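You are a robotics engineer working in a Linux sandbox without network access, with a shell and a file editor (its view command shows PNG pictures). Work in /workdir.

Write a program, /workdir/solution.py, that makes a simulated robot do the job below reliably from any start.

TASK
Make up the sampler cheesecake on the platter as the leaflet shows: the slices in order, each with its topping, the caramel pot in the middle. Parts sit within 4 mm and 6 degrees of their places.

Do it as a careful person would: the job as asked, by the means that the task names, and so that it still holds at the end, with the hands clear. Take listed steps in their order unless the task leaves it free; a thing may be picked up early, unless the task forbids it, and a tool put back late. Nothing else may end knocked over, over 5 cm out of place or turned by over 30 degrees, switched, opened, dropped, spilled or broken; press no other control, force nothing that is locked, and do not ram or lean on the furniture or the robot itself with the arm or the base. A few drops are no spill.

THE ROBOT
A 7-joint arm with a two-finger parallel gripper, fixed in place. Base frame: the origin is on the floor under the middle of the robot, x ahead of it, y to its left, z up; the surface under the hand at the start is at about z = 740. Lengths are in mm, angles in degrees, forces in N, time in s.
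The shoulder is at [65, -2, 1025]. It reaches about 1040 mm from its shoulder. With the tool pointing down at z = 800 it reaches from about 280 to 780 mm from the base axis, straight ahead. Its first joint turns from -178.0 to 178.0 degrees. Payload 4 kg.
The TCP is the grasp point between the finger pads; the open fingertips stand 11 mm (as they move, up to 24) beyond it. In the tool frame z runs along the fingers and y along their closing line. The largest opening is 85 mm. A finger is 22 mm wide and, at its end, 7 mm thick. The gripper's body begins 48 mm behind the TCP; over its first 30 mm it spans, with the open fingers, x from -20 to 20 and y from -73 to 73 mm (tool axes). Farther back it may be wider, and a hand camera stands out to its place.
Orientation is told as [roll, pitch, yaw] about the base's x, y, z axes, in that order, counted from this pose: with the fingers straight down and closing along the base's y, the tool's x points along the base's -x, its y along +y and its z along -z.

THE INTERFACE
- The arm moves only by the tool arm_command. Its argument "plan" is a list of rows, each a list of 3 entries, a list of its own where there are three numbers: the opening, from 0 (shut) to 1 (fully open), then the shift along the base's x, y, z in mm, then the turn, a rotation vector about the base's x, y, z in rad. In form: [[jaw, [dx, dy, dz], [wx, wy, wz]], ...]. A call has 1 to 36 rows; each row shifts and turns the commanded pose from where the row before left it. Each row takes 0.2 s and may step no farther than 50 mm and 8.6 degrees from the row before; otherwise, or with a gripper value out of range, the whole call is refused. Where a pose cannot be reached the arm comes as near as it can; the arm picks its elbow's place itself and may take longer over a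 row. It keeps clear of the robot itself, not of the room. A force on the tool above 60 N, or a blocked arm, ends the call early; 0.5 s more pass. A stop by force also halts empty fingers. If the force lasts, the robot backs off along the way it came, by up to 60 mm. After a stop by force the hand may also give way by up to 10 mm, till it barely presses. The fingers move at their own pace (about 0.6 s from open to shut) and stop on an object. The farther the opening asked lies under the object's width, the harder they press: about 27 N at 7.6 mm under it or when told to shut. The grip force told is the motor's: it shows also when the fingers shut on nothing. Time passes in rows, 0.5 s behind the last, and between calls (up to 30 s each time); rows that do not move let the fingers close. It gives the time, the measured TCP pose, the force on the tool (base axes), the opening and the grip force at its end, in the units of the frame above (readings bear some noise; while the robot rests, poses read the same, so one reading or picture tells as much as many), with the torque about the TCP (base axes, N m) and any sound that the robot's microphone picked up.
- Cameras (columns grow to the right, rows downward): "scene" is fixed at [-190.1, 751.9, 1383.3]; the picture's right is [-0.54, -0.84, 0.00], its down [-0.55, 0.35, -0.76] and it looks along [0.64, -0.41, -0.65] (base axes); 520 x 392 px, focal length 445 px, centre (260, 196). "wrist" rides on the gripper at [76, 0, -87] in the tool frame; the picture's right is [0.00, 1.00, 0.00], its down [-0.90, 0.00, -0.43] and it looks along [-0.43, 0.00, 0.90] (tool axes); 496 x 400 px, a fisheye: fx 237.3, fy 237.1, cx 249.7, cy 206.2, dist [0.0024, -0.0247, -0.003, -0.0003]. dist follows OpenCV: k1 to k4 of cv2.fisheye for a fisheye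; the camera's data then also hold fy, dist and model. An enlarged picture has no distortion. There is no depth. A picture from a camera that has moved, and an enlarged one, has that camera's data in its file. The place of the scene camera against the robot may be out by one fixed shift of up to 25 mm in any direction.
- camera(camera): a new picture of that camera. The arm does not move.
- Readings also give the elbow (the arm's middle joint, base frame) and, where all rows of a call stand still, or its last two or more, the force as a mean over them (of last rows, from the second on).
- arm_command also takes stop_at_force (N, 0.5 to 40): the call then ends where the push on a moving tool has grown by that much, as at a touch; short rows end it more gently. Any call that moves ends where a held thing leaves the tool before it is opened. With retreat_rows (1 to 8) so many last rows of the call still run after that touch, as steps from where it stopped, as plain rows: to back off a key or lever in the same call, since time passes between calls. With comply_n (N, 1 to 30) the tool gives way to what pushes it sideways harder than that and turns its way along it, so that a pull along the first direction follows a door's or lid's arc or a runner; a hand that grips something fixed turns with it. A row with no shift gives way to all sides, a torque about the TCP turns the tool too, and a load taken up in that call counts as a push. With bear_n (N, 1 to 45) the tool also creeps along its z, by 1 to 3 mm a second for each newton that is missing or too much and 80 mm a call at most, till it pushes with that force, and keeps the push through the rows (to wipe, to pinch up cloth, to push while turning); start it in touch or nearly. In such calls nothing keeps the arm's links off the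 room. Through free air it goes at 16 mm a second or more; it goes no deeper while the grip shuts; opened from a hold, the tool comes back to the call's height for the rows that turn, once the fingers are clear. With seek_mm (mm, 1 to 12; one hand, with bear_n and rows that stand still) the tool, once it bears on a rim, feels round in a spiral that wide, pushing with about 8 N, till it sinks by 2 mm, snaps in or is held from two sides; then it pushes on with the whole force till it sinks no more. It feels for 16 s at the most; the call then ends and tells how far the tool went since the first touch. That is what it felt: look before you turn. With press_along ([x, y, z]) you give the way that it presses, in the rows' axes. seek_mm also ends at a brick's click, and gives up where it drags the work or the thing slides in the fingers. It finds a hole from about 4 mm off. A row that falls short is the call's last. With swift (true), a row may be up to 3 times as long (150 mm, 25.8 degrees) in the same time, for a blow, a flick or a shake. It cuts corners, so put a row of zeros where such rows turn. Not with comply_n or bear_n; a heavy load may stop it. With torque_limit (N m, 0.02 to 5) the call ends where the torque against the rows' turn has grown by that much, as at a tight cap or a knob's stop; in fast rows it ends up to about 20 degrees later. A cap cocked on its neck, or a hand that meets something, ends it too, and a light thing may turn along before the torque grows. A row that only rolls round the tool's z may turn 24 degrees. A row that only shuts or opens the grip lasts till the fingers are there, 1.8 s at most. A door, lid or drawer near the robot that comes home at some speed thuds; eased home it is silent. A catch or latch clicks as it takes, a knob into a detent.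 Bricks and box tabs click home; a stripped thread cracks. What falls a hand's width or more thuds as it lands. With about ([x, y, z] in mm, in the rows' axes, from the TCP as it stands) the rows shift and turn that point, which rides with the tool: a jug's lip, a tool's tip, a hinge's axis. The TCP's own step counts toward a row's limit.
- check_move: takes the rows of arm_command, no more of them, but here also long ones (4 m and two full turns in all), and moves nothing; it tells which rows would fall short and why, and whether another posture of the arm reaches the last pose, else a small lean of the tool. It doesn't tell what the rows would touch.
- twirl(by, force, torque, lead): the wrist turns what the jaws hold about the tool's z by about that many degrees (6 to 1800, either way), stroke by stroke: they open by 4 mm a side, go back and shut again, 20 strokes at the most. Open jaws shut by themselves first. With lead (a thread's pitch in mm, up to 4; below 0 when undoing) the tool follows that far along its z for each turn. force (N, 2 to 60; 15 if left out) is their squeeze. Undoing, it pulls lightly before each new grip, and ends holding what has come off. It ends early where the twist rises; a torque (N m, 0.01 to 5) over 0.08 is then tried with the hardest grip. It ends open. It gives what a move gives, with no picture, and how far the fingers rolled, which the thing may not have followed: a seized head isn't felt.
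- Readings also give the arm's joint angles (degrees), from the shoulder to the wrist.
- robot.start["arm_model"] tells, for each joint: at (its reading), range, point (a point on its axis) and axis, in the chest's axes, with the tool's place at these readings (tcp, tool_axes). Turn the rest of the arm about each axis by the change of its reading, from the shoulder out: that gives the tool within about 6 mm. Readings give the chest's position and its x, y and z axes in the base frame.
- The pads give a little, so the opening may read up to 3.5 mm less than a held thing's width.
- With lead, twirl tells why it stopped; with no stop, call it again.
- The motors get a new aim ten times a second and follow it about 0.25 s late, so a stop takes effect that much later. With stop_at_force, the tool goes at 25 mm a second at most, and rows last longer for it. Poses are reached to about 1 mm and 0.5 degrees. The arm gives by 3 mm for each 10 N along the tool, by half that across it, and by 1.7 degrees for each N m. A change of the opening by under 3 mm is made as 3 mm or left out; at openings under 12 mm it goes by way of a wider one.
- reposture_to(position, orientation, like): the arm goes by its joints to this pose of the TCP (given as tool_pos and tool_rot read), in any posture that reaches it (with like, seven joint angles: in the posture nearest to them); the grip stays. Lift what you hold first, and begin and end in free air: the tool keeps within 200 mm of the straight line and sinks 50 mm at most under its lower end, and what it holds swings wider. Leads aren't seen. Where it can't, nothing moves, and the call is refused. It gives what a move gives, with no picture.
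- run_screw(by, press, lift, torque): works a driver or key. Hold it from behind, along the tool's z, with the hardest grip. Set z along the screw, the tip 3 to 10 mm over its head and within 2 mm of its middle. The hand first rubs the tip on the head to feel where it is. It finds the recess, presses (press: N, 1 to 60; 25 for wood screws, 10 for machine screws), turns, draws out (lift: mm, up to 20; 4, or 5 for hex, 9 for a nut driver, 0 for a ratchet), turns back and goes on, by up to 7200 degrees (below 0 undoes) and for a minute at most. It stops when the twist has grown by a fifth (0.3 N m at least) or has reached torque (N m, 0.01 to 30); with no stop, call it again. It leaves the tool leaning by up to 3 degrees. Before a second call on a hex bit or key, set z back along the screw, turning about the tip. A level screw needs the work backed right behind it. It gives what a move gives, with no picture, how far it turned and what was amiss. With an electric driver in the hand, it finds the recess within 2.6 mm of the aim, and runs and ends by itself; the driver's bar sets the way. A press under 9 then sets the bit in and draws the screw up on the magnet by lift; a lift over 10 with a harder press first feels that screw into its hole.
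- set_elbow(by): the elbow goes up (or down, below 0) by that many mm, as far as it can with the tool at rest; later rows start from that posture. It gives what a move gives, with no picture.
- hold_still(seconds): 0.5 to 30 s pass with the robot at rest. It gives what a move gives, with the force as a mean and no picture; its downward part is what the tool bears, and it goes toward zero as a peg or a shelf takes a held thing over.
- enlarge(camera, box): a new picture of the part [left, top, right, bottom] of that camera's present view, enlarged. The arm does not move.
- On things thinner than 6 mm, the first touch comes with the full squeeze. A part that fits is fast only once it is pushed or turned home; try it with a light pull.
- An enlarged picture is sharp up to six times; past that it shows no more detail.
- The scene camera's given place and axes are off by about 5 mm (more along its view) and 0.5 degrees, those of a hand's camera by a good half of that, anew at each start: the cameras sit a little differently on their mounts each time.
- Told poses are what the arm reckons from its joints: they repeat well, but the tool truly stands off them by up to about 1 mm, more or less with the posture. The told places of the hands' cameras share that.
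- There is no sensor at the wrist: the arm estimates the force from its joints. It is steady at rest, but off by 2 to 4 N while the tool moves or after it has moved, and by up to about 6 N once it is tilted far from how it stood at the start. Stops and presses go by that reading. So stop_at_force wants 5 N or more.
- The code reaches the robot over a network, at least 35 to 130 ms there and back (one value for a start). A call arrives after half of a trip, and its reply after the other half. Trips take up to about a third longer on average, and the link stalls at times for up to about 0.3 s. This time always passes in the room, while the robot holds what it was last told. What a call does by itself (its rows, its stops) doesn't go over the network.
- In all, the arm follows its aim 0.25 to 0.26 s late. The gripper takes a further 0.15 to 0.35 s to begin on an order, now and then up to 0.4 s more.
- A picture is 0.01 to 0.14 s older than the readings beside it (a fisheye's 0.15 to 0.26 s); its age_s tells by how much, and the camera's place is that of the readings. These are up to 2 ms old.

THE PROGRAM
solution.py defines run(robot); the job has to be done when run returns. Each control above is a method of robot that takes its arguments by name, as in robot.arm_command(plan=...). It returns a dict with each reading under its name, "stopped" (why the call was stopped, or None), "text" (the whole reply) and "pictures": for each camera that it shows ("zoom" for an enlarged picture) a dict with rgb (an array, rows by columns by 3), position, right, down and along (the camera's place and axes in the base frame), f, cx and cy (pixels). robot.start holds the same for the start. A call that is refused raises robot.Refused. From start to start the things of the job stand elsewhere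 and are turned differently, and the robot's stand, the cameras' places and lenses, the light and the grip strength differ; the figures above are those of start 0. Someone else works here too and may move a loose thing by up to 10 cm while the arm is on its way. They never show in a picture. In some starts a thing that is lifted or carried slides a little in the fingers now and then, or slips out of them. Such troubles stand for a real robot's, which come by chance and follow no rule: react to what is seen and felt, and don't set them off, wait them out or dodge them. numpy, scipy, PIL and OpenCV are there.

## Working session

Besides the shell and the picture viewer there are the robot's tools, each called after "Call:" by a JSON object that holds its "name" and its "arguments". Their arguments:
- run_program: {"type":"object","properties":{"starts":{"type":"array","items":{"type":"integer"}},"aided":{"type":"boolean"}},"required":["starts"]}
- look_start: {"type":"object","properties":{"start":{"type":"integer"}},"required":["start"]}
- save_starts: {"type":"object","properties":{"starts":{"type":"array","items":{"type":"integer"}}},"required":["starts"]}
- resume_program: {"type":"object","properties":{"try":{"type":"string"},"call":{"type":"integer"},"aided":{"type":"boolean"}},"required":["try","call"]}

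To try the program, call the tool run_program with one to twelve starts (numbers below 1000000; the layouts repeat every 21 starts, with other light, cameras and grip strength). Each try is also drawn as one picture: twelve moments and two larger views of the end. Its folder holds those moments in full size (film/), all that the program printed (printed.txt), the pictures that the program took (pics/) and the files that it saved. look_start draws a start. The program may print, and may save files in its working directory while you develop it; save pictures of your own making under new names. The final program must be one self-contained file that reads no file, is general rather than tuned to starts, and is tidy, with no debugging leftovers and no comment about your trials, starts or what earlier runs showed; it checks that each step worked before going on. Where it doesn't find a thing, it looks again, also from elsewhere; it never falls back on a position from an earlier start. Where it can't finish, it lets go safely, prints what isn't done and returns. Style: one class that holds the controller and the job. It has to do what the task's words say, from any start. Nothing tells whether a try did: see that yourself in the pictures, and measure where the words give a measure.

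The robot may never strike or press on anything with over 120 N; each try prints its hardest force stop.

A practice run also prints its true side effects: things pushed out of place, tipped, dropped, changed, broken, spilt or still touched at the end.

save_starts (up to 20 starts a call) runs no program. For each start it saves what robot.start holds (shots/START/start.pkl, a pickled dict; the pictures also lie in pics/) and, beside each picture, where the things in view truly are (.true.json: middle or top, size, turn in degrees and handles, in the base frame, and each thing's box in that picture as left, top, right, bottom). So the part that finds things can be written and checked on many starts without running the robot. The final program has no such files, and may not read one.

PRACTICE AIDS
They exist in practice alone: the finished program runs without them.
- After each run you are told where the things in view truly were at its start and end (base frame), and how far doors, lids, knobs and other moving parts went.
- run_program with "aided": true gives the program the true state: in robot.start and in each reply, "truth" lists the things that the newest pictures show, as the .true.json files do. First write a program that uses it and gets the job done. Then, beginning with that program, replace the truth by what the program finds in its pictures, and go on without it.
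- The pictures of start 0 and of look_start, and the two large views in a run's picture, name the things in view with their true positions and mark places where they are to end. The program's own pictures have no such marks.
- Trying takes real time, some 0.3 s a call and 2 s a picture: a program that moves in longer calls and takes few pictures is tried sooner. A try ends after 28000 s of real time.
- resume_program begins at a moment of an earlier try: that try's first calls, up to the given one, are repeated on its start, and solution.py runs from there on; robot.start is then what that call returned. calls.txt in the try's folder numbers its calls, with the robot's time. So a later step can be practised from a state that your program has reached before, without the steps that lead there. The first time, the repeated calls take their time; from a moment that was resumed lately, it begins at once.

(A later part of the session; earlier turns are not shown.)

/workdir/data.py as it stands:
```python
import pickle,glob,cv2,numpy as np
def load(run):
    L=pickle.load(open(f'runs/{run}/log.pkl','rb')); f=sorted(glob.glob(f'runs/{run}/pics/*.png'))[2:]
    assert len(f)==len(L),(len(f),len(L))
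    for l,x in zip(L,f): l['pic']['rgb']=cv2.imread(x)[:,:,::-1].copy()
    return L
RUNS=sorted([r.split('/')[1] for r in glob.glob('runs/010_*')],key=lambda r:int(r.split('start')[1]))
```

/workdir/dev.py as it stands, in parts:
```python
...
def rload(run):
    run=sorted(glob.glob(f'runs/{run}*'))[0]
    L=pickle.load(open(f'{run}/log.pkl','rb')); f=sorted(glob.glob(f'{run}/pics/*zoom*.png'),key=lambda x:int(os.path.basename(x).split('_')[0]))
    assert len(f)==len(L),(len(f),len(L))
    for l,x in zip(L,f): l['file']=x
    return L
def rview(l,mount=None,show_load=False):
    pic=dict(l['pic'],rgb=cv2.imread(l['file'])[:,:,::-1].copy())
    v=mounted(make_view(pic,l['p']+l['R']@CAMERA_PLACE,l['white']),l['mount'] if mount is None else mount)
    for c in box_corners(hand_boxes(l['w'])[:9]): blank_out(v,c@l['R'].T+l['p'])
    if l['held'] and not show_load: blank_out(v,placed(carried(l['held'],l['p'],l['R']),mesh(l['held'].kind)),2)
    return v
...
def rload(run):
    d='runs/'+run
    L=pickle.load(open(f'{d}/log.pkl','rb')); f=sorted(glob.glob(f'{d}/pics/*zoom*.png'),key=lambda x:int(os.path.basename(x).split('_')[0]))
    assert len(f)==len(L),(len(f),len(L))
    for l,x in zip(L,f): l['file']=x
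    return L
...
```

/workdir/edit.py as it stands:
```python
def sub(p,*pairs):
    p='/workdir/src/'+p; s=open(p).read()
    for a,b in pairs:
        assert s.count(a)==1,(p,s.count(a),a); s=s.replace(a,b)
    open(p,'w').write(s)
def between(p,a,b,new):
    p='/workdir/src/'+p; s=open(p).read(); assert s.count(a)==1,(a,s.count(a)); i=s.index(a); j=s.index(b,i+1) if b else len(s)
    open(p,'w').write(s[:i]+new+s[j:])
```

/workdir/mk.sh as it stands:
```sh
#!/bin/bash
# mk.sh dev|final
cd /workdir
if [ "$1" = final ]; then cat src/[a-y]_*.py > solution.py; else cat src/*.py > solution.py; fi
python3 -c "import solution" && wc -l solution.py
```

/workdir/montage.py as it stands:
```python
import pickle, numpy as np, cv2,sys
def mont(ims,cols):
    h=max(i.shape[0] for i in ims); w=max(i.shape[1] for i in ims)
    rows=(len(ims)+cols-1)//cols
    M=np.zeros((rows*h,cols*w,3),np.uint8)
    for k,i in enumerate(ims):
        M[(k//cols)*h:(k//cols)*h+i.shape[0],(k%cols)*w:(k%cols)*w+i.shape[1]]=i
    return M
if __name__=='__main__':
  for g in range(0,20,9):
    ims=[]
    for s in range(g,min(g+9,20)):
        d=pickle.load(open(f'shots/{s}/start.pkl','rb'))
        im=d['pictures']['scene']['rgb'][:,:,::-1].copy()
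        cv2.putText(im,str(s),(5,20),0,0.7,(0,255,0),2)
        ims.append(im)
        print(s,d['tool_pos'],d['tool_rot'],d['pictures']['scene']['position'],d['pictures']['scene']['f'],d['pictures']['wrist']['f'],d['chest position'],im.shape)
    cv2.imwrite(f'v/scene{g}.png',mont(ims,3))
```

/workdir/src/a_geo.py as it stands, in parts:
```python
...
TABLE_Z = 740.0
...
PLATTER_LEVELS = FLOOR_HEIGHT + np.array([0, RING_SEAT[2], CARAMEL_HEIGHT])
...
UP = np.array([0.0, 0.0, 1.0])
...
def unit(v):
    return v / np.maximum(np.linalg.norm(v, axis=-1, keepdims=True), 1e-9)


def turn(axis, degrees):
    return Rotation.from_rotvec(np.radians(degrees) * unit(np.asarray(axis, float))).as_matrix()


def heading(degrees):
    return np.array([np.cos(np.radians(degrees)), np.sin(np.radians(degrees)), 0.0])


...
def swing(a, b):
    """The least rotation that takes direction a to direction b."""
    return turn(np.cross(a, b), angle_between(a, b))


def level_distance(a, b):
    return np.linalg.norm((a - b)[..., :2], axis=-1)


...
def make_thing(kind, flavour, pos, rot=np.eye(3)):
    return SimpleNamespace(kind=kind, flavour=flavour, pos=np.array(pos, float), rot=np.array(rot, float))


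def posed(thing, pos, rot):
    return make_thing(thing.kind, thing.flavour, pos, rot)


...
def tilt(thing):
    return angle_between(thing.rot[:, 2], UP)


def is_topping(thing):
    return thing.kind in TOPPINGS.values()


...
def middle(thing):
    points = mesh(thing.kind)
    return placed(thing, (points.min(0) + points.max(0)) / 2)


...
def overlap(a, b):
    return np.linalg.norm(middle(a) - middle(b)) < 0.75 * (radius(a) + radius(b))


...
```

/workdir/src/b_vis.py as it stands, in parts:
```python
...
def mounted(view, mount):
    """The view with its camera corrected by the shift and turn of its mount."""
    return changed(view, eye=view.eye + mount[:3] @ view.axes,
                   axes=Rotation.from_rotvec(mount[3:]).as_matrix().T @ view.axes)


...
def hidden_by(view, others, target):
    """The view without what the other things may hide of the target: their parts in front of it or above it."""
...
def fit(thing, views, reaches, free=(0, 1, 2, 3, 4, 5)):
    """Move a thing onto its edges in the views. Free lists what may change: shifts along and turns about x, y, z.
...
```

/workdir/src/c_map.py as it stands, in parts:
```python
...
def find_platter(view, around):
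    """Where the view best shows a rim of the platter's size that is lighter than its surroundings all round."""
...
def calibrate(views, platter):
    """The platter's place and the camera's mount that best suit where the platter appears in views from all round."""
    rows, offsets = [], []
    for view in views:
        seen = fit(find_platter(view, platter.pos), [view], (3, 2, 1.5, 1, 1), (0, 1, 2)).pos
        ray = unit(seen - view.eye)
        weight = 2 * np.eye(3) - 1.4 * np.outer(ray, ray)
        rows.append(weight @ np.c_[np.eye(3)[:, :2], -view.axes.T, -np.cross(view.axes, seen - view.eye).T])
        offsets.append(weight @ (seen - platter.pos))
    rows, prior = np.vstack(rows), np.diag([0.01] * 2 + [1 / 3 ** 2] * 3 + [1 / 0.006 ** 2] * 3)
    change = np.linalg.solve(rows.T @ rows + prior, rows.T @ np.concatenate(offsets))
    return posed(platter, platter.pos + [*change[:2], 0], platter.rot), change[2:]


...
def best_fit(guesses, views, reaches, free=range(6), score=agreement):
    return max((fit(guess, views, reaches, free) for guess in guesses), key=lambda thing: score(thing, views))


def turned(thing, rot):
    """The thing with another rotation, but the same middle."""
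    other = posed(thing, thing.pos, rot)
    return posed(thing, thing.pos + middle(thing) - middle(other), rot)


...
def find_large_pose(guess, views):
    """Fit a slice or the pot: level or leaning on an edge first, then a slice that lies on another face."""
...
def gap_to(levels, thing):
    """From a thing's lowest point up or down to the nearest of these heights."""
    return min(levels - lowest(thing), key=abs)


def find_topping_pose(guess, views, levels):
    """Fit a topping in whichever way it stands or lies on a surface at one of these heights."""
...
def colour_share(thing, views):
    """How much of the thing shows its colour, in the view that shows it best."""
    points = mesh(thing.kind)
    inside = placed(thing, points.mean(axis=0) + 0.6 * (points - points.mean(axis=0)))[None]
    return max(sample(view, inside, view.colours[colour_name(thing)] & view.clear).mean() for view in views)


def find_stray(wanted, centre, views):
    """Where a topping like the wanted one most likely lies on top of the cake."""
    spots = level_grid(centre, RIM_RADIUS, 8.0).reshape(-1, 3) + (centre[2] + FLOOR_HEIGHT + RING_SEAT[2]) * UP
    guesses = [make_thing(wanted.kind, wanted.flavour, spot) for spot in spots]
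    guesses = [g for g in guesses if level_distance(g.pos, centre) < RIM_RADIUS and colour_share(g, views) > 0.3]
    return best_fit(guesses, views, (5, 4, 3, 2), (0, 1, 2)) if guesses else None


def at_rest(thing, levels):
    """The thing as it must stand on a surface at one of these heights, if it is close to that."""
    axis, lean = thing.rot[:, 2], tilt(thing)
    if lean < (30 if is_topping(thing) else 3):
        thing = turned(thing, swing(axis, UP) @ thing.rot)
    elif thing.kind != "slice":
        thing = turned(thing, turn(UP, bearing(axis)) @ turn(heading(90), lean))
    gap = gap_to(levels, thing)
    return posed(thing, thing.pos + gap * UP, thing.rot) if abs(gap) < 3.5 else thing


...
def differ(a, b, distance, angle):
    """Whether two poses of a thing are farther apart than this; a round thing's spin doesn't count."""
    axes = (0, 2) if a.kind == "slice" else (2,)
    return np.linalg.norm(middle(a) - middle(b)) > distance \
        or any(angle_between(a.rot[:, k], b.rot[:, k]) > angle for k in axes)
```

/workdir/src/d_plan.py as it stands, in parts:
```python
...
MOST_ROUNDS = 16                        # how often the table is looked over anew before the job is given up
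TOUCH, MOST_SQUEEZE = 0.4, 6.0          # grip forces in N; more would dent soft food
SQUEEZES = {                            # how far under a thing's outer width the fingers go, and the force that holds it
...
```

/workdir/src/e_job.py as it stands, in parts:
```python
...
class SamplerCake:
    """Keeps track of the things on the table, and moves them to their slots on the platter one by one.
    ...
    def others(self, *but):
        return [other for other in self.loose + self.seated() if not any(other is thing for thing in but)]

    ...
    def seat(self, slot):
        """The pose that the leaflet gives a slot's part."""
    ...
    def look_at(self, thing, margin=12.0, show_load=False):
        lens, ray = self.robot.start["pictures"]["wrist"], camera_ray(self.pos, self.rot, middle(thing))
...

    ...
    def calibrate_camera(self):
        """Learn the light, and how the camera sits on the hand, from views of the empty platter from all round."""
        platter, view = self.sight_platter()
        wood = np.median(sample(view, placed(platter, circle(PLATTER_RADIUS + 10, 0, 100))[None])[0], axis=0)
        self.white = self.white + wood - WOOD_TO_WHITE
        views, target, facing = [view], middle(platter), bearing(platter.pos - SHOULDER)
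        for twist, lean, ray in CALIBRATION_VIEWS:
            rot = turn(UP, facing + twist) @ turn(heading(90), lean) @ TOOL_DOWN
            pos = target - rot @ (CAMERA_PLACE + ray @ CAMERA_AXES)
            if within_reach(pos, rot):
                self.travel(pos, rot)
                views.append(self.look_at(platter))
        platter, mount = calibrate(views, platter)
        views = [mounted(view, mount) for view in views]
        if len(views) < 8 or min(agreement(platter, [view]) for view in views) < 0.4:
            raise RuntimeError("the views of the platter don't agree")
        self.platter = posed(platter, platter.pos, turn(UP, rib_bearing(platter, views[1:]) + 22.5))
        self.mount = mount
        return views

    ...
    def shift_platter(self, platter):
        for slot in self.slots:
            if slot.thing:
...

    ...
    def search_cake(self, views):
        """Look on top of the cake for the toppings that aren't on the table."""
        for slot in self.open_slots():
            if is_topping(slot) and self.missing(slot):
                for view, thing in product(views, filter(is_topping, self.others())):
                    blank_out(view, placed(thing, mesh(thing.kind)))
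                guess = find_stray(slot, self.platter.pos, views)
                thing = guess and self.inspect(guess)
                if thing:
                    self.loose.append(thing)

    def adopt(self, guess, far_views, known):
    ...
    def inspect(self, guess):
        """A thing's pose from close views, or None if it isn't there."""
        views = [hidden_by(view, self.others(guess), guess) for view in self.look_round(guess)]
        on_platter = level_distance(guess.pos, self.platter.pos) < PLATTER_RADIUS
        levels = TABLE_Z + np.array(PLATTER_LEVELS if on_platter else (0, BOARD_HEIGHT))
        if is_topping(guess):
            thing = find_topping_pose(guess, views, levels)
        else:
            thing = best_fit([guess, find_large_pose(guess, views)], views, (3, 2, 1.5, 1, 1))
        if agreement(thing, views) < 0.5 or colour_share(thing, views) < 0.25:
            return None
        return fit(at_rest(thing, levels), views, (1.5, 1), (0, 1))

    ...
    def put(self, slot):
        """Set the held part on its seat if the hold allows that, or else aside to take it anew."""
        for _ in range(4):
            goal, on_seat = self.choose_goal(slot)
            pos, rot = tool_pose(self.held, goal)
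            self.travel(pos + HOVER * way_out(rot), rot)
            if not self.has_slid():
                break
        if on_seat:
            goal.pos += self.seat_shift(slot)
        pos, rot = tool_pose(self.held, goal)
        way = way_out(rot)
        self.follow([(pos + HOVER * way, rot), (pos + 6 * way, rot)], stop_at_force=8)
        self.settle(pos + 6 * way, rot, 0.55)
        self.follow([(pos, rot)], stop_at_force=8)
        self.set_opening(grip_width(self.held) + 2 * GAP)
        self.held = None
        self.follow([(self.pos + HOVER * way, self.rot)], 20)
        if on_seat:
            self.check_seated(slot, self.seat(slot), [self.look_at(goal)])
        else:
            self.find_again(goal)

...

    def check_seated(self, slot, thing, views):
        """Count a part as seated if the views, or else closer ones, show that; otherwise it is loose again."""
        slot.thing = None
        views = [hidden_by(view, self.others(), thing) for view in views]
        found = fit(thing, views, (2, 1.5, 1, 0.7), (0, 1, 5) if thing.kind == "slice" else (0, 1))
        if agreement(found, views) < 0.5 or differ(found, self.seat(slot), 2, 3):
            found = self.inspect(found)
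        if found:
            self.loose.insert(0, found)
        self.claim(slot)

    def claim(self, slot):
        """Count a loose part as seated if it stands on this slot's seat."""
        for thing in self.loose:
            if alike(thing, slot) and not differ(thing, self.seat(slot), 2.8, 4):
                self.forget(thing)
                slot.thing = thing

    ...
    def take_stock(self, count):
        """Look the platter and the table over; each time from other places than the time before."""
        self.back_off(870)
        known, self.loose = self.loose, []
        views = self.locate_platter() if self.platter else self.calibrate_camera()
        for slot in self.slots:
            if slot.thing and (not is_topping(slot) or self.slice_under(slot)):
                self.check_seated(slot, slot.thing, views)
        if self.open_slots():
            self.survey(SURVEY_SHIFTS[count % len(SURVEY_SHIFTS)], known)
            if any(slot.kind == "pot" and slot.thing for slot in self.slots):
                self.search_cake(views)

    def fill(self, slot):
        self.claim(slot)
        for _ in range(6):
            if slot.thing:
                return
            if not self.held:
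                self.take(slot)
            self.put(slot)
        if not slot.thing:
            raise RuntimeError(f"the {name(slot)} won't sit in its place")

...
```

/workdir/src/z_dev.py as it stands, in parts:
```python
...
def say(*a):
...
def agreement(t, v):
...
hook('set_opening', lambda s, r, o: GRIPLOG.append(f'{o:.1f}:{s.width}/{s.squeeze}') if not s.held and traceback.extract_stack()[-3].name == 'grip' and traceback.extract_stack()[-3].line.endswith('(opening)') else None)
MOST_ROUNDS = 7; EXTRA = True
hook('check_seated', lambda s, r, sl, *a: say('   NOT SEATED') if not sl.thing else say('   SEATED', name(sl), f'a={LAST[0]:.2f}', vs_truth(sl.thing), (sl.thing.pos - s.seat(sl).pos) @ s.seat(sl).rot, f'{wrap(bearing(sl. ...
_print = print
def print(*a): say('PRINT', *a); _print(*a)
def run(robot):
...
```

View /workdir/v/a.png

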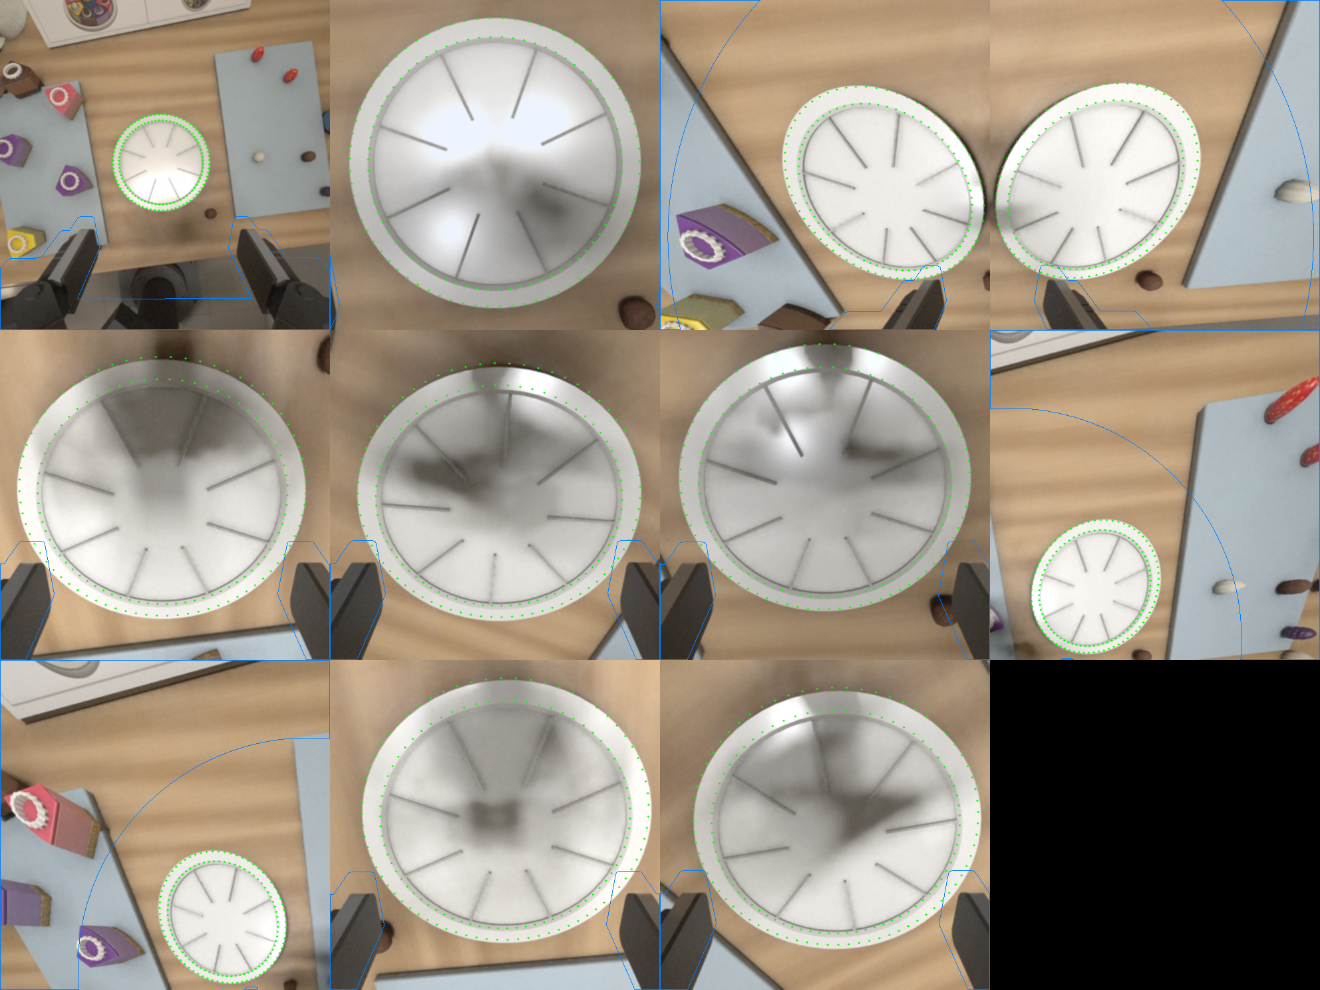

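```bash
cd /workdir && sed -i 's/    if P:$/    if P and S["platter"]:/' chk.py && python3 chk.py 027 | tail -5 | cut -c1-200; awk '/p140 /{f=1} f' runs/027_start105/events.txt | grep -v 'SEATED.*slice' | cut -c1-160 | head -60
```

```text
027_start112 FAIL 0 [0 0 0] [] aside 0 spikes [] [t57] views of the platter don't agree.; [t112] views of the platter don't agree.; [t172] views of the platter don't agree.; [t227] views of the platte
027_start113 OK 15 [1.7 1.  0. ] [] aside 0 spikes [] 
027_start114 FAIL 15 [2.1 0.  0. ] [] aside 1 spikes [] [t589] truffle isn't where it was.; [t953]    NOT SEATED; [t982] PRINT Looking again, as no chocolate slice can be taken.; [t1056] PRINT Looking
027_start115 OK 15 [1.5 1.  0. ] [] aside 5 spikes [] [t538] blackberry slice isn't where it was
027_start116 OK 15 [2. 1. 0.] [] aside 2 spikes [] 
[381 p140 t700]    confirm strawberry [0.4 0. ] 0.0 a=0.81 d=[0.5 0.4 0.5] tilt 0/0 
[382 p140 t702]    grip 21.0 ['19.9:20.7/3.1']
[383 p140 t704]    goal seat polar [554.5 190.2] lean 0
[385 p141 t708]    in hand  a=0.66 20.7 2.5 d=[ 0.5 -0.2 -0.2] tilt 0/0 
[386 p142 t708]    confirm strawberry slice [0.2 0. ] -0.1 a=0.70 d=[ 0.5  0.2 -0.4] tilt 0/0 dyaw 0.2
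[395 p143 t720]    SEATED strawberry a=0.76 d=[-0.   0.2  0.3] tilt 0/0  [-0.7  0.8  0. ] 
[395 p143 t720] hold blackberry slant 0 pos [ 0.   0.  30.8] polar [504.8 189.5] lean 0
[397 p144 t729]    confirm blackberry [-0.1 -0.1] 0.0 a=0.73 d=[ 0.1 -0.2  0.5] tilt 0/0 
[399 p145 t732]    confirm blackberry [-0.  -0.4] 0.0 a=0.67 d=[ 0.1 -0.6  0.5] tilt 0/0 
[400 p145 t734]    grip 21.0 ['19.6:20.4/1.9']
[401 p145 t736]    goal seat polar [598.2 177.1] lean 0
[403 p146 t739]    in hand  a=0.61 20.4 1.8 d=[ 0.3 -0.7  0.2] tilt 0/0 
[404 p147 t739]    confirm blackberry slice [-0.  -0.4] 0.0 a=0.56 d=[ 0.6  0.1 -0.4] tilt 0/0 dyaw -0.2
[409 p148 t747]    SEATED blackberry a=0.76 d=[-0.6  0.3  0.3] tilt 0/0  [0.2 0.2 0. ] 
[409 p148 t747] hold blackberry slant 0 pos [ 0.   0.  30.8] polar [679.2 176.9] lean 0
[411 p149 t755]    confirm blackberry [-0.5 -0.3] 0.0 a=0.76 d=[ 187.5 -106.1  -37.5] tilt 0/0 
[413 p150 t758]    confirm blackberry [0.1 0. ] 0.0 a=0.64 d=[ 187.6 -106.1  -37.5] tilt 0/0 
[414 p150 t760]    grip 21.0 ['19.6:20.4/1.3']
[415 p150 t762]    goal seat polar [522.  186.4] lean 0
[416 p150 t765] has_slid RAISED the blackberry is out of the fingers
[416 p150 t765] PRINT Looking again, as the blackberry is out of the fingers.
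[427 p155 t782] platter [464.1 384.  740. ] d=[ 0.1 -0.   0.5] tilt 0/0 dyaw 0.5
[427 p155 t782]    SEATED caramel pot a=0.70 no truth [-0.5  0.3  0. ] 
[427 p155 t782]    SEATED truffle a=0.75 d=[ 0.4 -0.2 -0.6] tilt 0/0  [0.9 0.5 0. ] 
[427 p155 t782]    SEATED truffle a=0.64 d=[-0.2  0.2 -0.6] tilt 0/0  [-0.2 -0.4  0. ] 
[427 p155 t782]    SEATED strawberry a=0.70 d=[0.5 0.4 0.3] tilt 0/0  [0.5 0.  0. ] 
[427 p155 t782]    SEATED strawberry a=0.70 d=[-0.2  0.1  0.3] tilt 0/0  [-0.4  1.   0. ] 
[427 p155 t782]    SEATED blackberry a=0.69 d=[-0.4  0.6  0.3] tilt 0/0  [1.  0.5 0. ] 
[447 p164 t809] survey 2 right -45.0 wall 484
[453 p167 t824] inspect blackberry [463.8 451.3 785.9] tilt 0 z 787.8 0.76 d=[0.1 0.9 0.3] tilt 0/0 
[453 p167 t824] searched cake 3
[453 p167 t824] hold blackberry None
[453 p167 t824] hold blackberry None
[453 p167 t824] PRINT Looking again, as no blackberry can be taken.
[463 p171 t850] platter [464.  383.9 740. ] d=[ 0.  -0.1  0.5] tilt 0/0 dyaw 0.5
[463 p171 t850]    SEATED caramel pot a=0.75 no truth [-0.5  0.3  0. ] 
[463 p171 t850]    SEATED truffle a=0.76 d=[ 0.5 -0.2 -0.6] tilt 0/0  [1.1 0.4 0. ] 
[463 p171 t850]    SEATED truffle a=0.73 d=[-0.1  0.2 -0.6] tilt 0/0  [-0.2 -0.6  0. ] 
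[463 p171 t850]    SEATED strawberry a=0.69 d=[0.4 0.3 0.3] tilt 0/0  [ 0.6 -0.   0. ] 
[463 p171 t850]    SEATED strawberry a=0.69 d=[-0.3  0.   0.3] tilt 0/0  [-0.4  0.9  0. ] 
[463 p171 t850]    SEATED blackberry a=0.69 d=[-0.2  0.7  0.3] tilt 0/0  [1.3 0.6 0. ] 
[481 p180 t875] survey 2 right -45.0 wall 484
[487 p183 t889] inspect blackberry [520.2 365.2 789.4] tilt 0 z 787.8 0.83 d=[ 59.1 -78.3   0.3] tilt 0/0 
[487 p183 t889] searched cake 3
[487 p183 t889] hold blackberry slant 0 pos [ 0.   0.  32.3] polar [587.8 216.2] lean 0
[489 p184 t897]    confirm blackberry [ 0.1 -1.3] 0.0 a=0.77 d=[ 59.2 -79.6   0.3] tilt 0/0 
[491 p185 t900]    confirm blackberry [-0.3 -0.6] 0.0 a=0.79 d=[ 59.  -80.2   0.3] tilt 0/0 
[492 p185 t902]    grip 21.0 ['19.6:20.4/2.5']
[493 p185 t904]    goal seat polar [521.8 186.4] lean 0
[495 p186 t906]    in hand  a=0.79 20.4 2.1 d=[   8.1 -119.2   60.6] tilt 0/0 
[496 p187 t906]    confirm blackberry slice [0.2 0.5] -0.3 a=0.69 d=[ 0.3  0.9 -0.4] tilt 0/0 dyaw -0.7
[502 p188 t915]    SEATED blackberry a=0.70 d=[   8.1 -118.5    0.3] tilt 0/0  [0.6 0.5 0. ] 
[502 p188 t915] hold meringue slant 6 pos [-1.1  0.  30.7] polar [736.3 186.8] lean 6
[504 p189 t920]    confirm meringue [-0.3 -0.4] 0.0 a=0.77 d=[-0.4  0.1  0. ] tilt 0/0 
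[506 p190 t924]    confirm meringue [0.2 0.1] 0.0 a=0.78 d=[-0.2  0.2  0. ] tilt 0/0 
[507 p190 t925]    grip 21.0 ['19.3:19.9/3.1']
[508 p190 t927]    goal seat polar [603.1 199.6] lean 6
[510 p191 t930]    in hand  a=0.83 19.9 2.8 d=[-0.  -0.1  0.3] tilt 0/1 
[511 p192 t930]    confirm lemon slice [ 0.4 -0.2] 2.9 a=0.59 d=[-0.   0.4 -0.4] tilt 0/0 dyaw 2.6
[519 p193 t941]    SEATED meringue a=0.57 d=[ 0.3  0.3 -0.2] tilt 0/0  [-0.7  0.6  0. ] 
```

```bash
cd /workdir && cat t43.py | head -30; cat > t53.py <<'E'
from dev import *
import re
# slice inspections: free fit against level fit, by true tilt
rows=[]
for d in sorted(glob.glob('runs/02[3-7]_*')):
    if not os.path.exists(d+'/events.txt'): continue
    ev=[e for e in open(d+'/events.txt') if re.search(r'\] inspect \w+ slice',e) and 'None' not in e]
    L=None
    for e in ev:
        m=re.search(r'tilt (\d+)/(\d+)',e)
        if not m: continue
        p=int(re.search(r' p(\d+)',e)[1]); late=p>110
        if int(m[1])==0 and int(m[2])==0 and not late: continue
        L=L or rload(d[5:]); l=L[p-1]; fl=e.split('inspect ')[1].split()[0]
        g=np.array(re.search(r'slice \[([^\]]*)\]',e)[1].split(),float)
        t=min((t for t in l['truth'] if fl in t['name'] and 'slice' in t['name']),key=lambda t:np.linalg.norm(g-t['centre']))
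        guess=make_thing('slice',fl,g,turn(UP,t['yaw']))
        views=[hidden_by(rview(x),[o for o in l['loose']+l['seated'] if level_distance(o.pos,g)>20 or o.kind!='slice'],guess) for x in L[p-3:p]]
        free=best_fit([guess,find_large_pose(guess,views)],views,(3,2,1.5,1,1))
        levels=TABLE_Z+np.array(PLATTER_LEVELS if level_distance(g,l['platter'].pos)<96 else (0,10))
        lv=turned(free,swing(free.rot[:,2],UP)@free.rot); lv=posed(lv,lv.pos+gap_to(levels,lv)*UP,lv.rot)
        lv=fit(lv,views,(4,3,2,1.5,1,1),(0,1,5))
        print(d[5:],fl,'true',t['tilt'],'free %.0f %.2f level %.2f'%(tilt(free),agreement(free,views),agreement(lv,views)),(middle(lv)-t['centre']).round(1))
E
python3 t53.py | cut -c1-120
```

```text
from dev import *
import re,time
for run in sys.argv[1:]:
    L=rload(run); E=open(f'runs/{run}/events.txt').read().splitlines(); n=0
    for e in E:
        m=re.match(r'\[\d+ p(\d+) t\d+\] inspect (\w+) (slice|pot) \[([^\]]*)\]',e)
        if not m: continue
        n+=1
        if n>13: break
        k=int(m[1]); pos=np.array(m[4].split(),float); ls=L[k-3:k]
        g=make_thing(m[3],m[2],pos)
        T=[t for l in ls for t in l['truth'] if m[3] in t['name'] and level_distance(np.array(t['centre']),pos)<25]
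        if T and m[3]=='slice': g.rot=turn(UP,T[0]['yaw']+5)
        oth=[t for t in ls[0]['loose']+ls[0]['seated'] if np.linalg.norm(middle(t)-middle(g))>12]
        V=[hidden_by(rview(l),oth,g) for l in ls]; t0=time.time()
        t=best_fit([g,find_large_pose(g,V)],V,(3,2,1.5,1,1))
        print(run,k,m[2],m[3],f'a {agreement(t,V):.2f} tilt {tilt(t):.1f} low {lowest(t):.1f}',T and (middle(t)-T[0]['centre'],T[0]['tilt'],round(wrap(bearing(t.rot[:,0])-T[0]['yaw']),1)),f'{time.time()-t0:.1f}s')
023_start10 chocolate true 17 free 17 0.72 level 0.31 [ 0.5 -0.7  2.6]
023_start11 chocolate true 18 free 18 0.72 level 0.35 [-0.1  0.7  4.6]
023_start11 blackberry true 0 free 0 0.73 level 0.72 [-0.7 -0.2 -0.3]
023_start11 blackberry true 0 free 0 0.74 level 0.72 [-1.1 -0.1 -0.3]
023_start12 chocolate true 17 free 17 0.71 level 0.34 [ 0.3 -0.8  3.6]
023_start12 chocolate true 17 free 16 0.70 level 0.34 [ 0.3 -1.7  3.6]
023_start12 chocolate true 0 free 1 0.72 level 0.72 [-0.2 -0.4 -0.3]
023_start22 blackberry true 0 free 0 0.74 level 0.74 [ 0.2 -0.4 -0.3]
023_start24 lemon true 16 free 16 0.77 level 0.31 [ 1.5 -1.1 -4.4]
023_start34 chocolate true 0 free 0 0.72 level 0.70 [-0.3  0.8 -0.3]
023_start34 blackberry true 0 free 0 0.75 level 0.74 [-0.2 -0.1 -0.3]
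023_start37 strawberry true 0 free 0 0.75 level 0.73 [ 1.  -1.9 -0.3]
023_start37 chocolate true 0 free 1 0.59 level 0.55 [-0.1 -1.8 -0.3]
023_start37 strawberry true 0 free 0 0.73 level 0.72 [ 1.4 -2.3 -0.3]
023_start37 blackberry true 0 free 0 0.75 level 0.71 [ 1.6 -2.  -0.4]
023_start37 strawberry true 0 free 86 0.29 level 0.25 [ 4.8 -5.9  9.6]
023_start37 strawberry true 0 free 1 0.64 level 0.65 [ 0.5 -2.4 -0.4]
023_start37 lemon true 0 free 1 0.66 level 0.66 [-0.1 -2.2 -0.3]
023_start7 strawberry true 26 free 25 0.75 level 0.27 [ 1.5 -0.1  3.6]
023_start7 chocolate true 17 free 17 0.71 level 0.37 [ 0.8 -0.6  1.6]
023_start7 chocolate true 17 free 17 0.71 level 0.36 [ 0.8 -0.6  1.6]
024_start24 lemon true 16 free 16 0.77 level 0.30 [ 1.2 -0.3 -4.4]
024_start5 chocolate true 0 free 0 0.74 level 0.72 [-0.4  0.  -0.3]
024_start5 chocolate true 0 free 0 0.72 level 0.72 [ 0.   0.1 -0.3]
024_start5 chocolate true 0 free 0 0.73 level 0.72 [-0.  -0.7 -0.3]
024_start5 chocolate true 0 free 0 0.72 level 0.72 [-0.9  0.4 -0.4]
024_start5 chocolate true 0 free 0 0.73 level 0.72 [-0.6  0.2 -0.3]
024_start5 chocolate true 0 free 0 0.72 level 0.72 [-0.6 -0.4 -0.3]
024_start5 chocolate true 0 free 0 0.73 level 0.72 [-0.9  0.3 -0.3]
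024_start5 chocolate true 0 free 0 0.72 level 0.72 [-0.9 -0.1 -0.3]
024_start5 chocolate true 0 free 0 0.73 level 0.72 [-0.6  0.3 -0.3]
024_start5 chocolate true 0 free 0 0.72 level 0.72 [ 0.   0.6 -0.4]
024_start5 chocolate true 0 free 0 0.73 level 0.72 [ 0.2 -0.5 -0.3]
024_start5 chocolate true 0 free 0 0.72 level 0.72 [-0.3  0.2 -0.4]
024_start5 chocolate true 0 free 0 0.73 level 0.72 [-0.4 -0.2 -0.3]
024_start5 chocolate true 0 free 0 0.72 level 0.72 [ 0.1 -0.2 -0.3]
024_start5 chocolate true 0 free 0 0.73 level 0.72 [-0.4  0.  -0.3]
024_start5 chocolate true 0 free 0 0.72 level 0.71 [-0.5  0.1 -0.3]
024_start5 chocolate true 0 free 0 0.73 level 0.72 [-0.7 -0.5 -0.3]
024_start5 chocolate true 0 free 0 0.72 level 0.72 [-0.1 -0.  -0.3]
024_start5 chocolate true 0 free 0 0.74 level 0.73 [-0.2 -0.7 -0.3]
024_start5 chocolate true 0 free 0 0.72 level 0.72 [ 0.2  0.5 -0.3]
024_start5 chocolate true 0 free 0 0.74 level 0.72 [-0.   0.1 -0.3]
024_start5 chocolate true 0 free 0 0.72 level 0.72 [-0.2 -0.3 -0.4]
024_start5 chocolate true 0 free 0 0.73 level 0.72 [-0.8 -0.6 -0.4]
024_start5 chocolate true 0 free 0 0.72 level 0.72 [-0.3 -0.1 -0.3]
024_start5 chocolate true 0 free 0 0.73 level 0.72 [-0.3 -0.4 -0.3]
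024_start5 chocolate true 0 free 0 0.72 level 0.72 [-0.4  0.4 -0.3]
024_start5 chocolate true 0 free 0 0.73 level 0.72 [-0.3 -0.2 -0.3]
024_start5 chocolate true 0 free 0 0.72 level 0.72 [-0.   0.1 -0.3]
024_start5 chocolate true 0 free 0 0.73 level 0.72 [-0.8 -0.  -0.3]
024_start5 chocolate true 0 free 0 0.72 level 0.72 [ 0.  -0.1 -0.3]
024_start5 chocolate true 0 free 0 0.73 level 0.72 [-0.4 -0.  -0.3]
024_start5 chocolate true 0 free 0 0.72 level 0.72 [-0.4  0.1 -0.3]
024_start5 chocolate true 0 free 0 0.72 level 0.72 [-0.3 -0.3 -0.3]
024_start5 chocolate true 0 free 0 0.72 level 0.72 [-0.5 -0.4 -0.3]
024_start5 chocolate true 0 free 0 0.73 level 0.72 [ 0.2 -0.5 -0.3]
024_start5 chocolate true 0 free 0 0.72 level 0.72 [-0.7  0.  -0.3]
024_start5 chocolate true 0 free 0 0.72 level 0.72 [ 0.  -0.2 -0.3]
024_start5 chocolate true 0 free 0 0.72 level 0.72 [-0.3 -0.4 -0.3]
024_start5 chocolate true 0 free 0 0.74 level 0.72 [-0.2 -0.4 -0.3]
025_start14 strawberry true 16 free 15 0.68 level 0.35 [-0.1  0.1 -4.4]
025_start15 lemon true 12 free 12 0.72 level 0.35 [ 0.9  2.1 -4.4]
025_start15 chocolate true 17 free 16 0.66 level 0.33 [0.2 1.  3.6]
025_start18 chocolate true 18 free 18 0.71 level 0.31 [-0.1  2.   3.6]
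025_start18 blackberry true 0 free 0 0.75 level 0.74 [-0.6  1.  -0.3]
025_start19 lemon true 16 free 16 0.76 level 0.35 [-1.8 -0.4 -4.4]
025_start19 chocolate true 18 free 18 0.66 level 0.37 [-0.4  0.3 -6.4]
025_start28 strawberry true 26 free 25 0.75 level 0.28 [-0.5 -0.8  3.6]
025_start28 chocolate true 17 free 17 0.69 level 0.37 [-1.9 -1.5  1.6]
027_start105 chocolate true 17 free 17 0.66 level 0.37 [0.2 1.4 3.6]
027_start108 lemon true 16 free 16 0.77 level 0.32 [ 0.4  0.6 -4.4]
027_start111 chocolate true 0 free 0 0.74 level 0.73 [-0.   0.1 -0.4]
027_start114 chocolate true 0 free 6 0.65 level 0.60 [ 1.1 -1.  -0.4]
027_start114 chocolate true 0 free 5 0.63 level 0.59 [ 1.1 -1.3 -0.4]
027_start114 chocolate true 0 free 100 0.44 level 0.35 [-3.6 -9.9 -0.4]
027_start115 chocolate true 17 free 17 0.73 level 0.31 [-0.2 -0.2  2.6]
027_start115 blackberry true 0 free 0 0.75 level 0.74 [ 0.1  0.2 -0.4]
027_start116 chocolate true 18 free 17 0.73 level 0.33 [0.6 0.8 4.6]
```

```bash
cd /workdir && python3 - <<'E'
from edit import *
sub('c_map.py',('''        seen = fit(find_platter(view, platter.pos), [view], (3, 2, 1.5, 1, 1), (0, 1, 2)).pos
        ray = unit(seen - view.eye)
''','''        rough = find_platter(view, platter.pos)
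        ray = unit(rough.pos - view.eye)
        guesses = [posed(rough, rough.pos + along * ray, rough.rot) for along in (-14, -7, 0, 7, 14)]
        seen = best_fit(guesses, [view], (6, 5, 4, 3, 2, 1.5, 1, 1), (0, 1, 2)).pos
'''),
('''def find_stray(wanted, centre, views):
    """Where a topping like the wanted one most likely lies on top of the cake."""
''','''def find_strays(wanted, centre, views):
    """Places on top of the cake where a topping like the wanted one may lie, the likeliest first."""
'''),
('''    return best_fit(guesses, views, (5, 4, 3, 2), (0, 1, 2)) if guesses else None
''','''    guesses = sorted((fit(g, views, (5, 4, 3, 2), (0, 1, 2)) for g in guesses), key=lambda g: -agreement(g, views))
    return [g for k, g in enumerate(guesses) if not any(overlap(g, other) for other in guesses[:k])]
'''),
('''def at_rest(thing, levels):
''','''def upright(thing):
    return turned(thing, swing(thing.rot[:, 2], UP) @ thing.rot)


def find_standing_pose(guess, views, levels):
    """Fit a slice or the pot closely. It is taken to stand level on a surface unless the views speak against that."""
    free = best_fit([guess, find_large_pose(guess, views)], views, (3, 2, 1.5, 1, 1))
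    level = upright(free)
    level = fit(posed(level, level.pos + gap_to(levels, level) * UP, level.rot), views, (4, 3, 2, 1.5, 1, 1), (0, 1, 5))
    return level if agreement(level, views) > agreement(free, views) - 0.08 else free


def at_rest(thing, levels):
'''),
('''        thing = turned(thing, swing(axis, UP) @ thing.rot)
''','''        thing = upright(thing)
'''))
sub('e_job.py',('''                guess = find_stray(slot, self.platter.pos, views)
                thing = guess and self.inspect(guess)
                if thing:
                    self.loose.append(thing)
''','''                found = filter(None, map(self.inspect, find_strays(slot, self.platter.pos, views)[:3]))
                self.loose.extend(islice(found, 1))
'''),
('''        """A thing's pose from close views, or None if it isn't there."""
''','''        """A thing's pose from close views; None if it isn't there, or is one that is known already."""
'''),
('''        if is_topping(guess):
            thing = find_topping_pose(guess, views, levels)
        else:
            thing = best_fit([guess, find_large_pose(guess, views)], views, (3, 2, 1.5, 1, 1))
        if agreement(thing, views) < 0.5 or colour_share(thing, views) < 0.25:
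            return None
''','''        thing = (find_topping_pose if is_topping(guess) else find_standing_pose)(guess, views, levels)
        if agreement(thing, views) < 0.5 or colour_share(thing, views) < 0.25 \\
                or any(np.linalg.norm(middle(thing) - middle(other)) < 10 for other in self.others(guess)):
            return None
'''),
('''            self.check_seated(slot, self.seat(slot), [self.look_at(goal)])''','''            self.check_seated(slot, self.seat(slot), [self.look_at(goal)], WELL_SEATED)'''),
('''    def check_seated(self, slot, thing, views):''','''    def check_seated(self, slot, thing, views, tolerance):'''),
('''differ(found, self.seat(slot), 2, 3):
''','''differ(found, self.seat(slot), *0.8 * tolerance):
'''),
('''        self.claim(slot)

    def claim(self, slot):''','''        self.claim(slot, tolerance)

    def claim(self, slot, tolerance):'''),
('''self.seat(slot), 2.8, 4):''','''self.seat(slot), *tolerance):'''),
('''                self.check_seated(slot, slot.thing, views)''','''                self.check_seated(slot, slot.thing, views, STILL_SEATED)'''),
('''    def fill(self, slot):
        self.claim(slot)''','''    def fill(self, slot):
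        self.claim(slot, STILL_SEATED)'''))
sub('d_plan.py',('''TOUCH, MOST_SQUEEZE''','''WELL_SEATED = np.array([2.4, 3.5])      # a part just set down is set anew if it is off by more than this, or turned
STILL_SEATED = np.array([3.6, 5.5])     # later on, with others round it, it is left alone up to this
TOUCH, MOST_SQUEEZE'''))
E
cat > t54.py <<'E'
from dev import *
for d in sorted(glob.glob('runs/02[4-7]_*')):
    if not os.path.exists(d+'/events.txt'): continue
    L=rload(d[5:]); P=[t for t in L[0]['truth'] if 'platter' in t['name']][0]
    n=next(i for i,l in enumerate(L[1:],1) if 'calibrate_camera' not in l['tag'] or 'sight' in l['tag'])
    views=[rview(l) for l in L[:n]]; pl=find_platter(views[0],views[0].eye)
    p2,m=calibrate(views,pl); a=[agreement(p2,[mounted(v,m)]) for v in views]
    print(d[5:],n,(p2.pos-P['centre'])[:2].round(1),m[:3].round(1),np.degrees(m[3:]).round(2),'old',L[min(n+1,len(L)-1)]['mount'][:3].round(1),'min %.2f mean %.2f'%(min(a),np.mean(a)))
E
python3 t54.py
```

```text
024_start2 11 [-0.2 -0. ] [-0.4 -1.4 -3.5] [ 0.45 -0.18 -0.01] old [-0.4 -1.4 -3.5] min 0.66 mean 0.71
024_start22 11 [-0.2 -0.3] [1.6 0.9 2.2] [ 0.01  0.09 -0.31] old [1.6 0.8 2.2] min 0.64 mean 0.71
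024_start24 11 [ 0.8 -0.5] [-0.2 -1.1 -3.5] [-0.14 -0.01  0.09] old [-0.2 -1.1 -3.5] min 0.64 mean 0.72
024_start37 11 [-0.6 -1.7] [0.7 0.8 1.9] [ 0.22 -0.08 -0.09] old [0.7 0.8 1.9] min 0.50 mean 0.65
024_start5 10 [-0.4 -0.2] [-2.7 -1.3  3.3] [ 0.2   0.04 -0.16] old [-2.3 -0.7  3. ] min 0.63 mean 0.71
024_start6 11 [ 0.7 -0.1] [-0.2 -3.  -3.8] [-0.04 -0.18 -0.35] old [-0.2 -3.  -3.8] min 0.58 mean 0.64
024_start8 11 [-0.   0.2] [2.9 0.3 2.6] [ 0.12 -0.01 -0.05] old [2.9 0.3 2.6] min 0.64 mean 0.70
024_start9 11 [-1.2  0.3] [-4.6 -0.3  3.7] [ 0.08 -0.21 -0.21] old [-4.7  0.2  3.5] min 0.63 mean 0.67
025_start14 11 [-0.5 -0.3] [-2.  -1.4  0.1] [-0.11 -0.07 -0.18] old [-2.  -1.4  0.1] min 0.64 mean 0.69
025_start15 11 [0.3 0.1] [ 0.2  1.4 -0.3] [ 0.12  0.   -0.06] old [ 0.2  1.3 -0.3] min 0.64 mean 0.72
025_start17 11 [0.3 0.2] [0.4 0.7 2.3] [ 0.16 -0.18 -0.07] old [0.5 0.7 2.4] min 0.67 mean 0.73
025_start18 11 [-0.4  0.7] [-1.9 -2.4  2.1] [-0.02 -0.1   0.2 ] old [-1.9 -2.4  2.1] min 0.63 mean 0.74
025_start19 11 [-0.3  0.2] [-1.7 -2.6  0.4] [ 0.48 -0.32 -0.26] old [-1.7 -2.6  0.4] min 0.66 mean 0.70
025_start20 11 [-0.4 -0.4] [-2.2 -1.2 -3.1] [ 0.16 -0.42 -0.41] old [-2.2 -1.3 -3. ] min 0.59 mean 0.64
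025_start26 10 [-0.2  0.5] [-3.   0.1 -4.5] [-0.23  0.08 -0.29] old [-3.   0.1 -4.4] min 0.62 mean 0.68
025_start28 11 [-1.3 -0.6] [ 1.7  2.4 -5.3] [ 0.32  0.19 -0.12] old [ 1.7  2.4 -5.3] min 0.64 mean 0.70
027_start105 11 [0. 0.] [-0.1  2.2  3. ] [-0.09  0.19  0.14] old [-0.   2.2  3. ] min 0.66 mean 0.73
027_start106 11 [ 0.5 -0.2] [-1.2 -0.5 -0.6] [ 0.1   0.2  -0.02] old [-1.2 -0.6 -0.5] min 0.65 mean 0.71
027_start107 11 [ 0.3 -0.3] [0.3 0.1 3.2] [ 0.09 -0.04  0.06] old [0.3 0.4 3.2] min 0.61 mean 0.66
027_start108 11 [ 0.4 -0.5] [-1.7  2.2  0.5] [-0.18 -0.   -0.07] old [-1.7  2.2  0.5] min 0.65 mean 0.72
027_start109 11 [ 0.8 -0.5] [-2.9  2.9  2.8] [ 0.06 -0.04  0.13] old [-2.9  3.   2.8] min 0.65 mean 0.73
027_start110 10 [0.  0.3] [-2.1  0.2  0.7] [ 0.12 -0.03  0.01] old [-2.1  0.2  0.7] min 0.59 mean 0.69
027_start111 11 [-0.3  0.7] [ 1.2 -1.7 -0. ] [ 0.09  0.19 -0.04] old [ 1.2 -1.7  0. ] min 0.64 mean 0.71
027_start112 11 [ 1.1 -0.8] [-1.2 -3.3  2.8] [ 0.3  -0.22 -0.03] old [0. 0. 0.] min 0.65 mean 0.73
027_start113 11 [-0.  -0.4] [-0.3  2.4  0.4] [ 0.19 -0.03 -0.18] old [-0.3  2.4  0.4] min 0.67 mean 0.73
027_start114 11 [-0.3 -0.1] [ 2.5 -0.4  1.8] [-0.22  0.14 -0.13] old [ 2.5 -0.2  1.8] min 0.62 mean 0.66
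027_start115 11 [ 0.2 -0. ] [0.5 1.  0.5] [ 0.12 -0.22 -0.32] old [0.5 1.  0.5] min 0.66 mean 0.73
027_start116 11 [-0.2  0.1] [-1.   0.3  2.6] [ 0.04  0.12 -0.01] old [-1.   0.3  2.6] min 0.59 mean 0.74
```

```bash
cd /workdir && python3 - <<'E'
from edit import *
sub('c_map.py',('''        seen = best_fit(guesses, [view], (6, 5, 4, 3, 2, 1.5, 1, 1), (0, 1, 2)).pos
        weight = 2 * np.eye(3) - 1.4 * np.outer(ray, ray)
        rows.append(weight @ np.c_[np.eye(3)[:, :2], -view.axes.T, -np.cross(view.axes, seen - view.eye).T])
        offsets.append(weight @ (seen - platter.pos))
''','''        seen = best_fit(guesses, [view], (6, 5, 4, 3, 2, 1.5, 1, 1), (0, 1, 2))
        weight = (2 * np.eye(3) - 1.4 * np.outer(ray, ray)) * (agreement(seen, [view]) > 0.5)
        rows.append(weight @ np.c_[np.eye(3)[:, :2], -view.axes.T, -np.cross(view.axes, seen.pos - view.eye).T])
        offsets.append(weight @ (seen.pos - platter.pos))
'''))
sub('e_job.py',('''        if len(views) < 8 or min(agreement(platter, [view]) for view in views) < 0.4:
''','''        if sum(agreement(platter, [view]) > 0.4 for view in views) < max(7, len(views) - 1):
'''))
sub('z_dev.py',('''_print = print
''','''FAULT = True
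PUTS = [0]
_put = SamplerCake.put
def put(s, slot):
    rng = np.random.default_rng(int(abs(s.robot.start['tool_pos'][0]) * 10) + int(abs(s.robot.start['tool_pos'][1]) * 10))
    if FAULT and PUTS[0] in (0, 3, 7, 11):
        rng = np.random.default_rng(rng.integers(1e6) + PUTS[0])
        shift, spin = rng.choice([8, 15, 30, 60, 90]) * heading(rng.uniform(0, 360)), rng.uniform(-15, 15)
        say('BELIEF SHIFT', shift, spin); s.shift_platter(posed(s.platter, s.platter.pos + shift, turn(UP, spin) @ s.platter.rot))
    PUTS[0] += 1
    return _put(s, slot)
SamplerCake.put = put
_print = print
'''),('MOST_ROUNDS = 7','MOST_ROUNDS = 9'))
E
python3 t54.py | awk '{print $1,$(NF-2),$NF}' | tr '\n' ';' | cut -c1-900; ./mk.sh dev
```

```text
024_start2 0.66 0.71;024_start22 0.64 0.71;024_start24 0.64 0.72;024_start37 0.50 0.65;024_start5 0.63 0.71;024_start6 0.58 0.64;024_start8 0.64 0.70;024_start9 0.63 0.67;025_start14 0.64 0.69;025_start15 0.64 0.72;025_start17 0.67 0.73;025_start18 0.63 0.74;025_start19 0.66 0.70;025_start20 0.59 0.64;025_start26 0.62 0.68;025_start28 0.64 0.70;027_start105 0.66 0.73;027_start106 0.65 0.71;027_start107 0.61 0.66;027_start108 0.65 0.72;027_start109 0.65 0.73;027_start110 0.59 0.69;027_start111 0.64 0.71;027_start112 0.65 0.73;027_start113 0.67 0.73;027_start114 0.62 0.66;027_start115 0.66 0.73;027_start116 0.59 0.74;
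1511 solution.py
```

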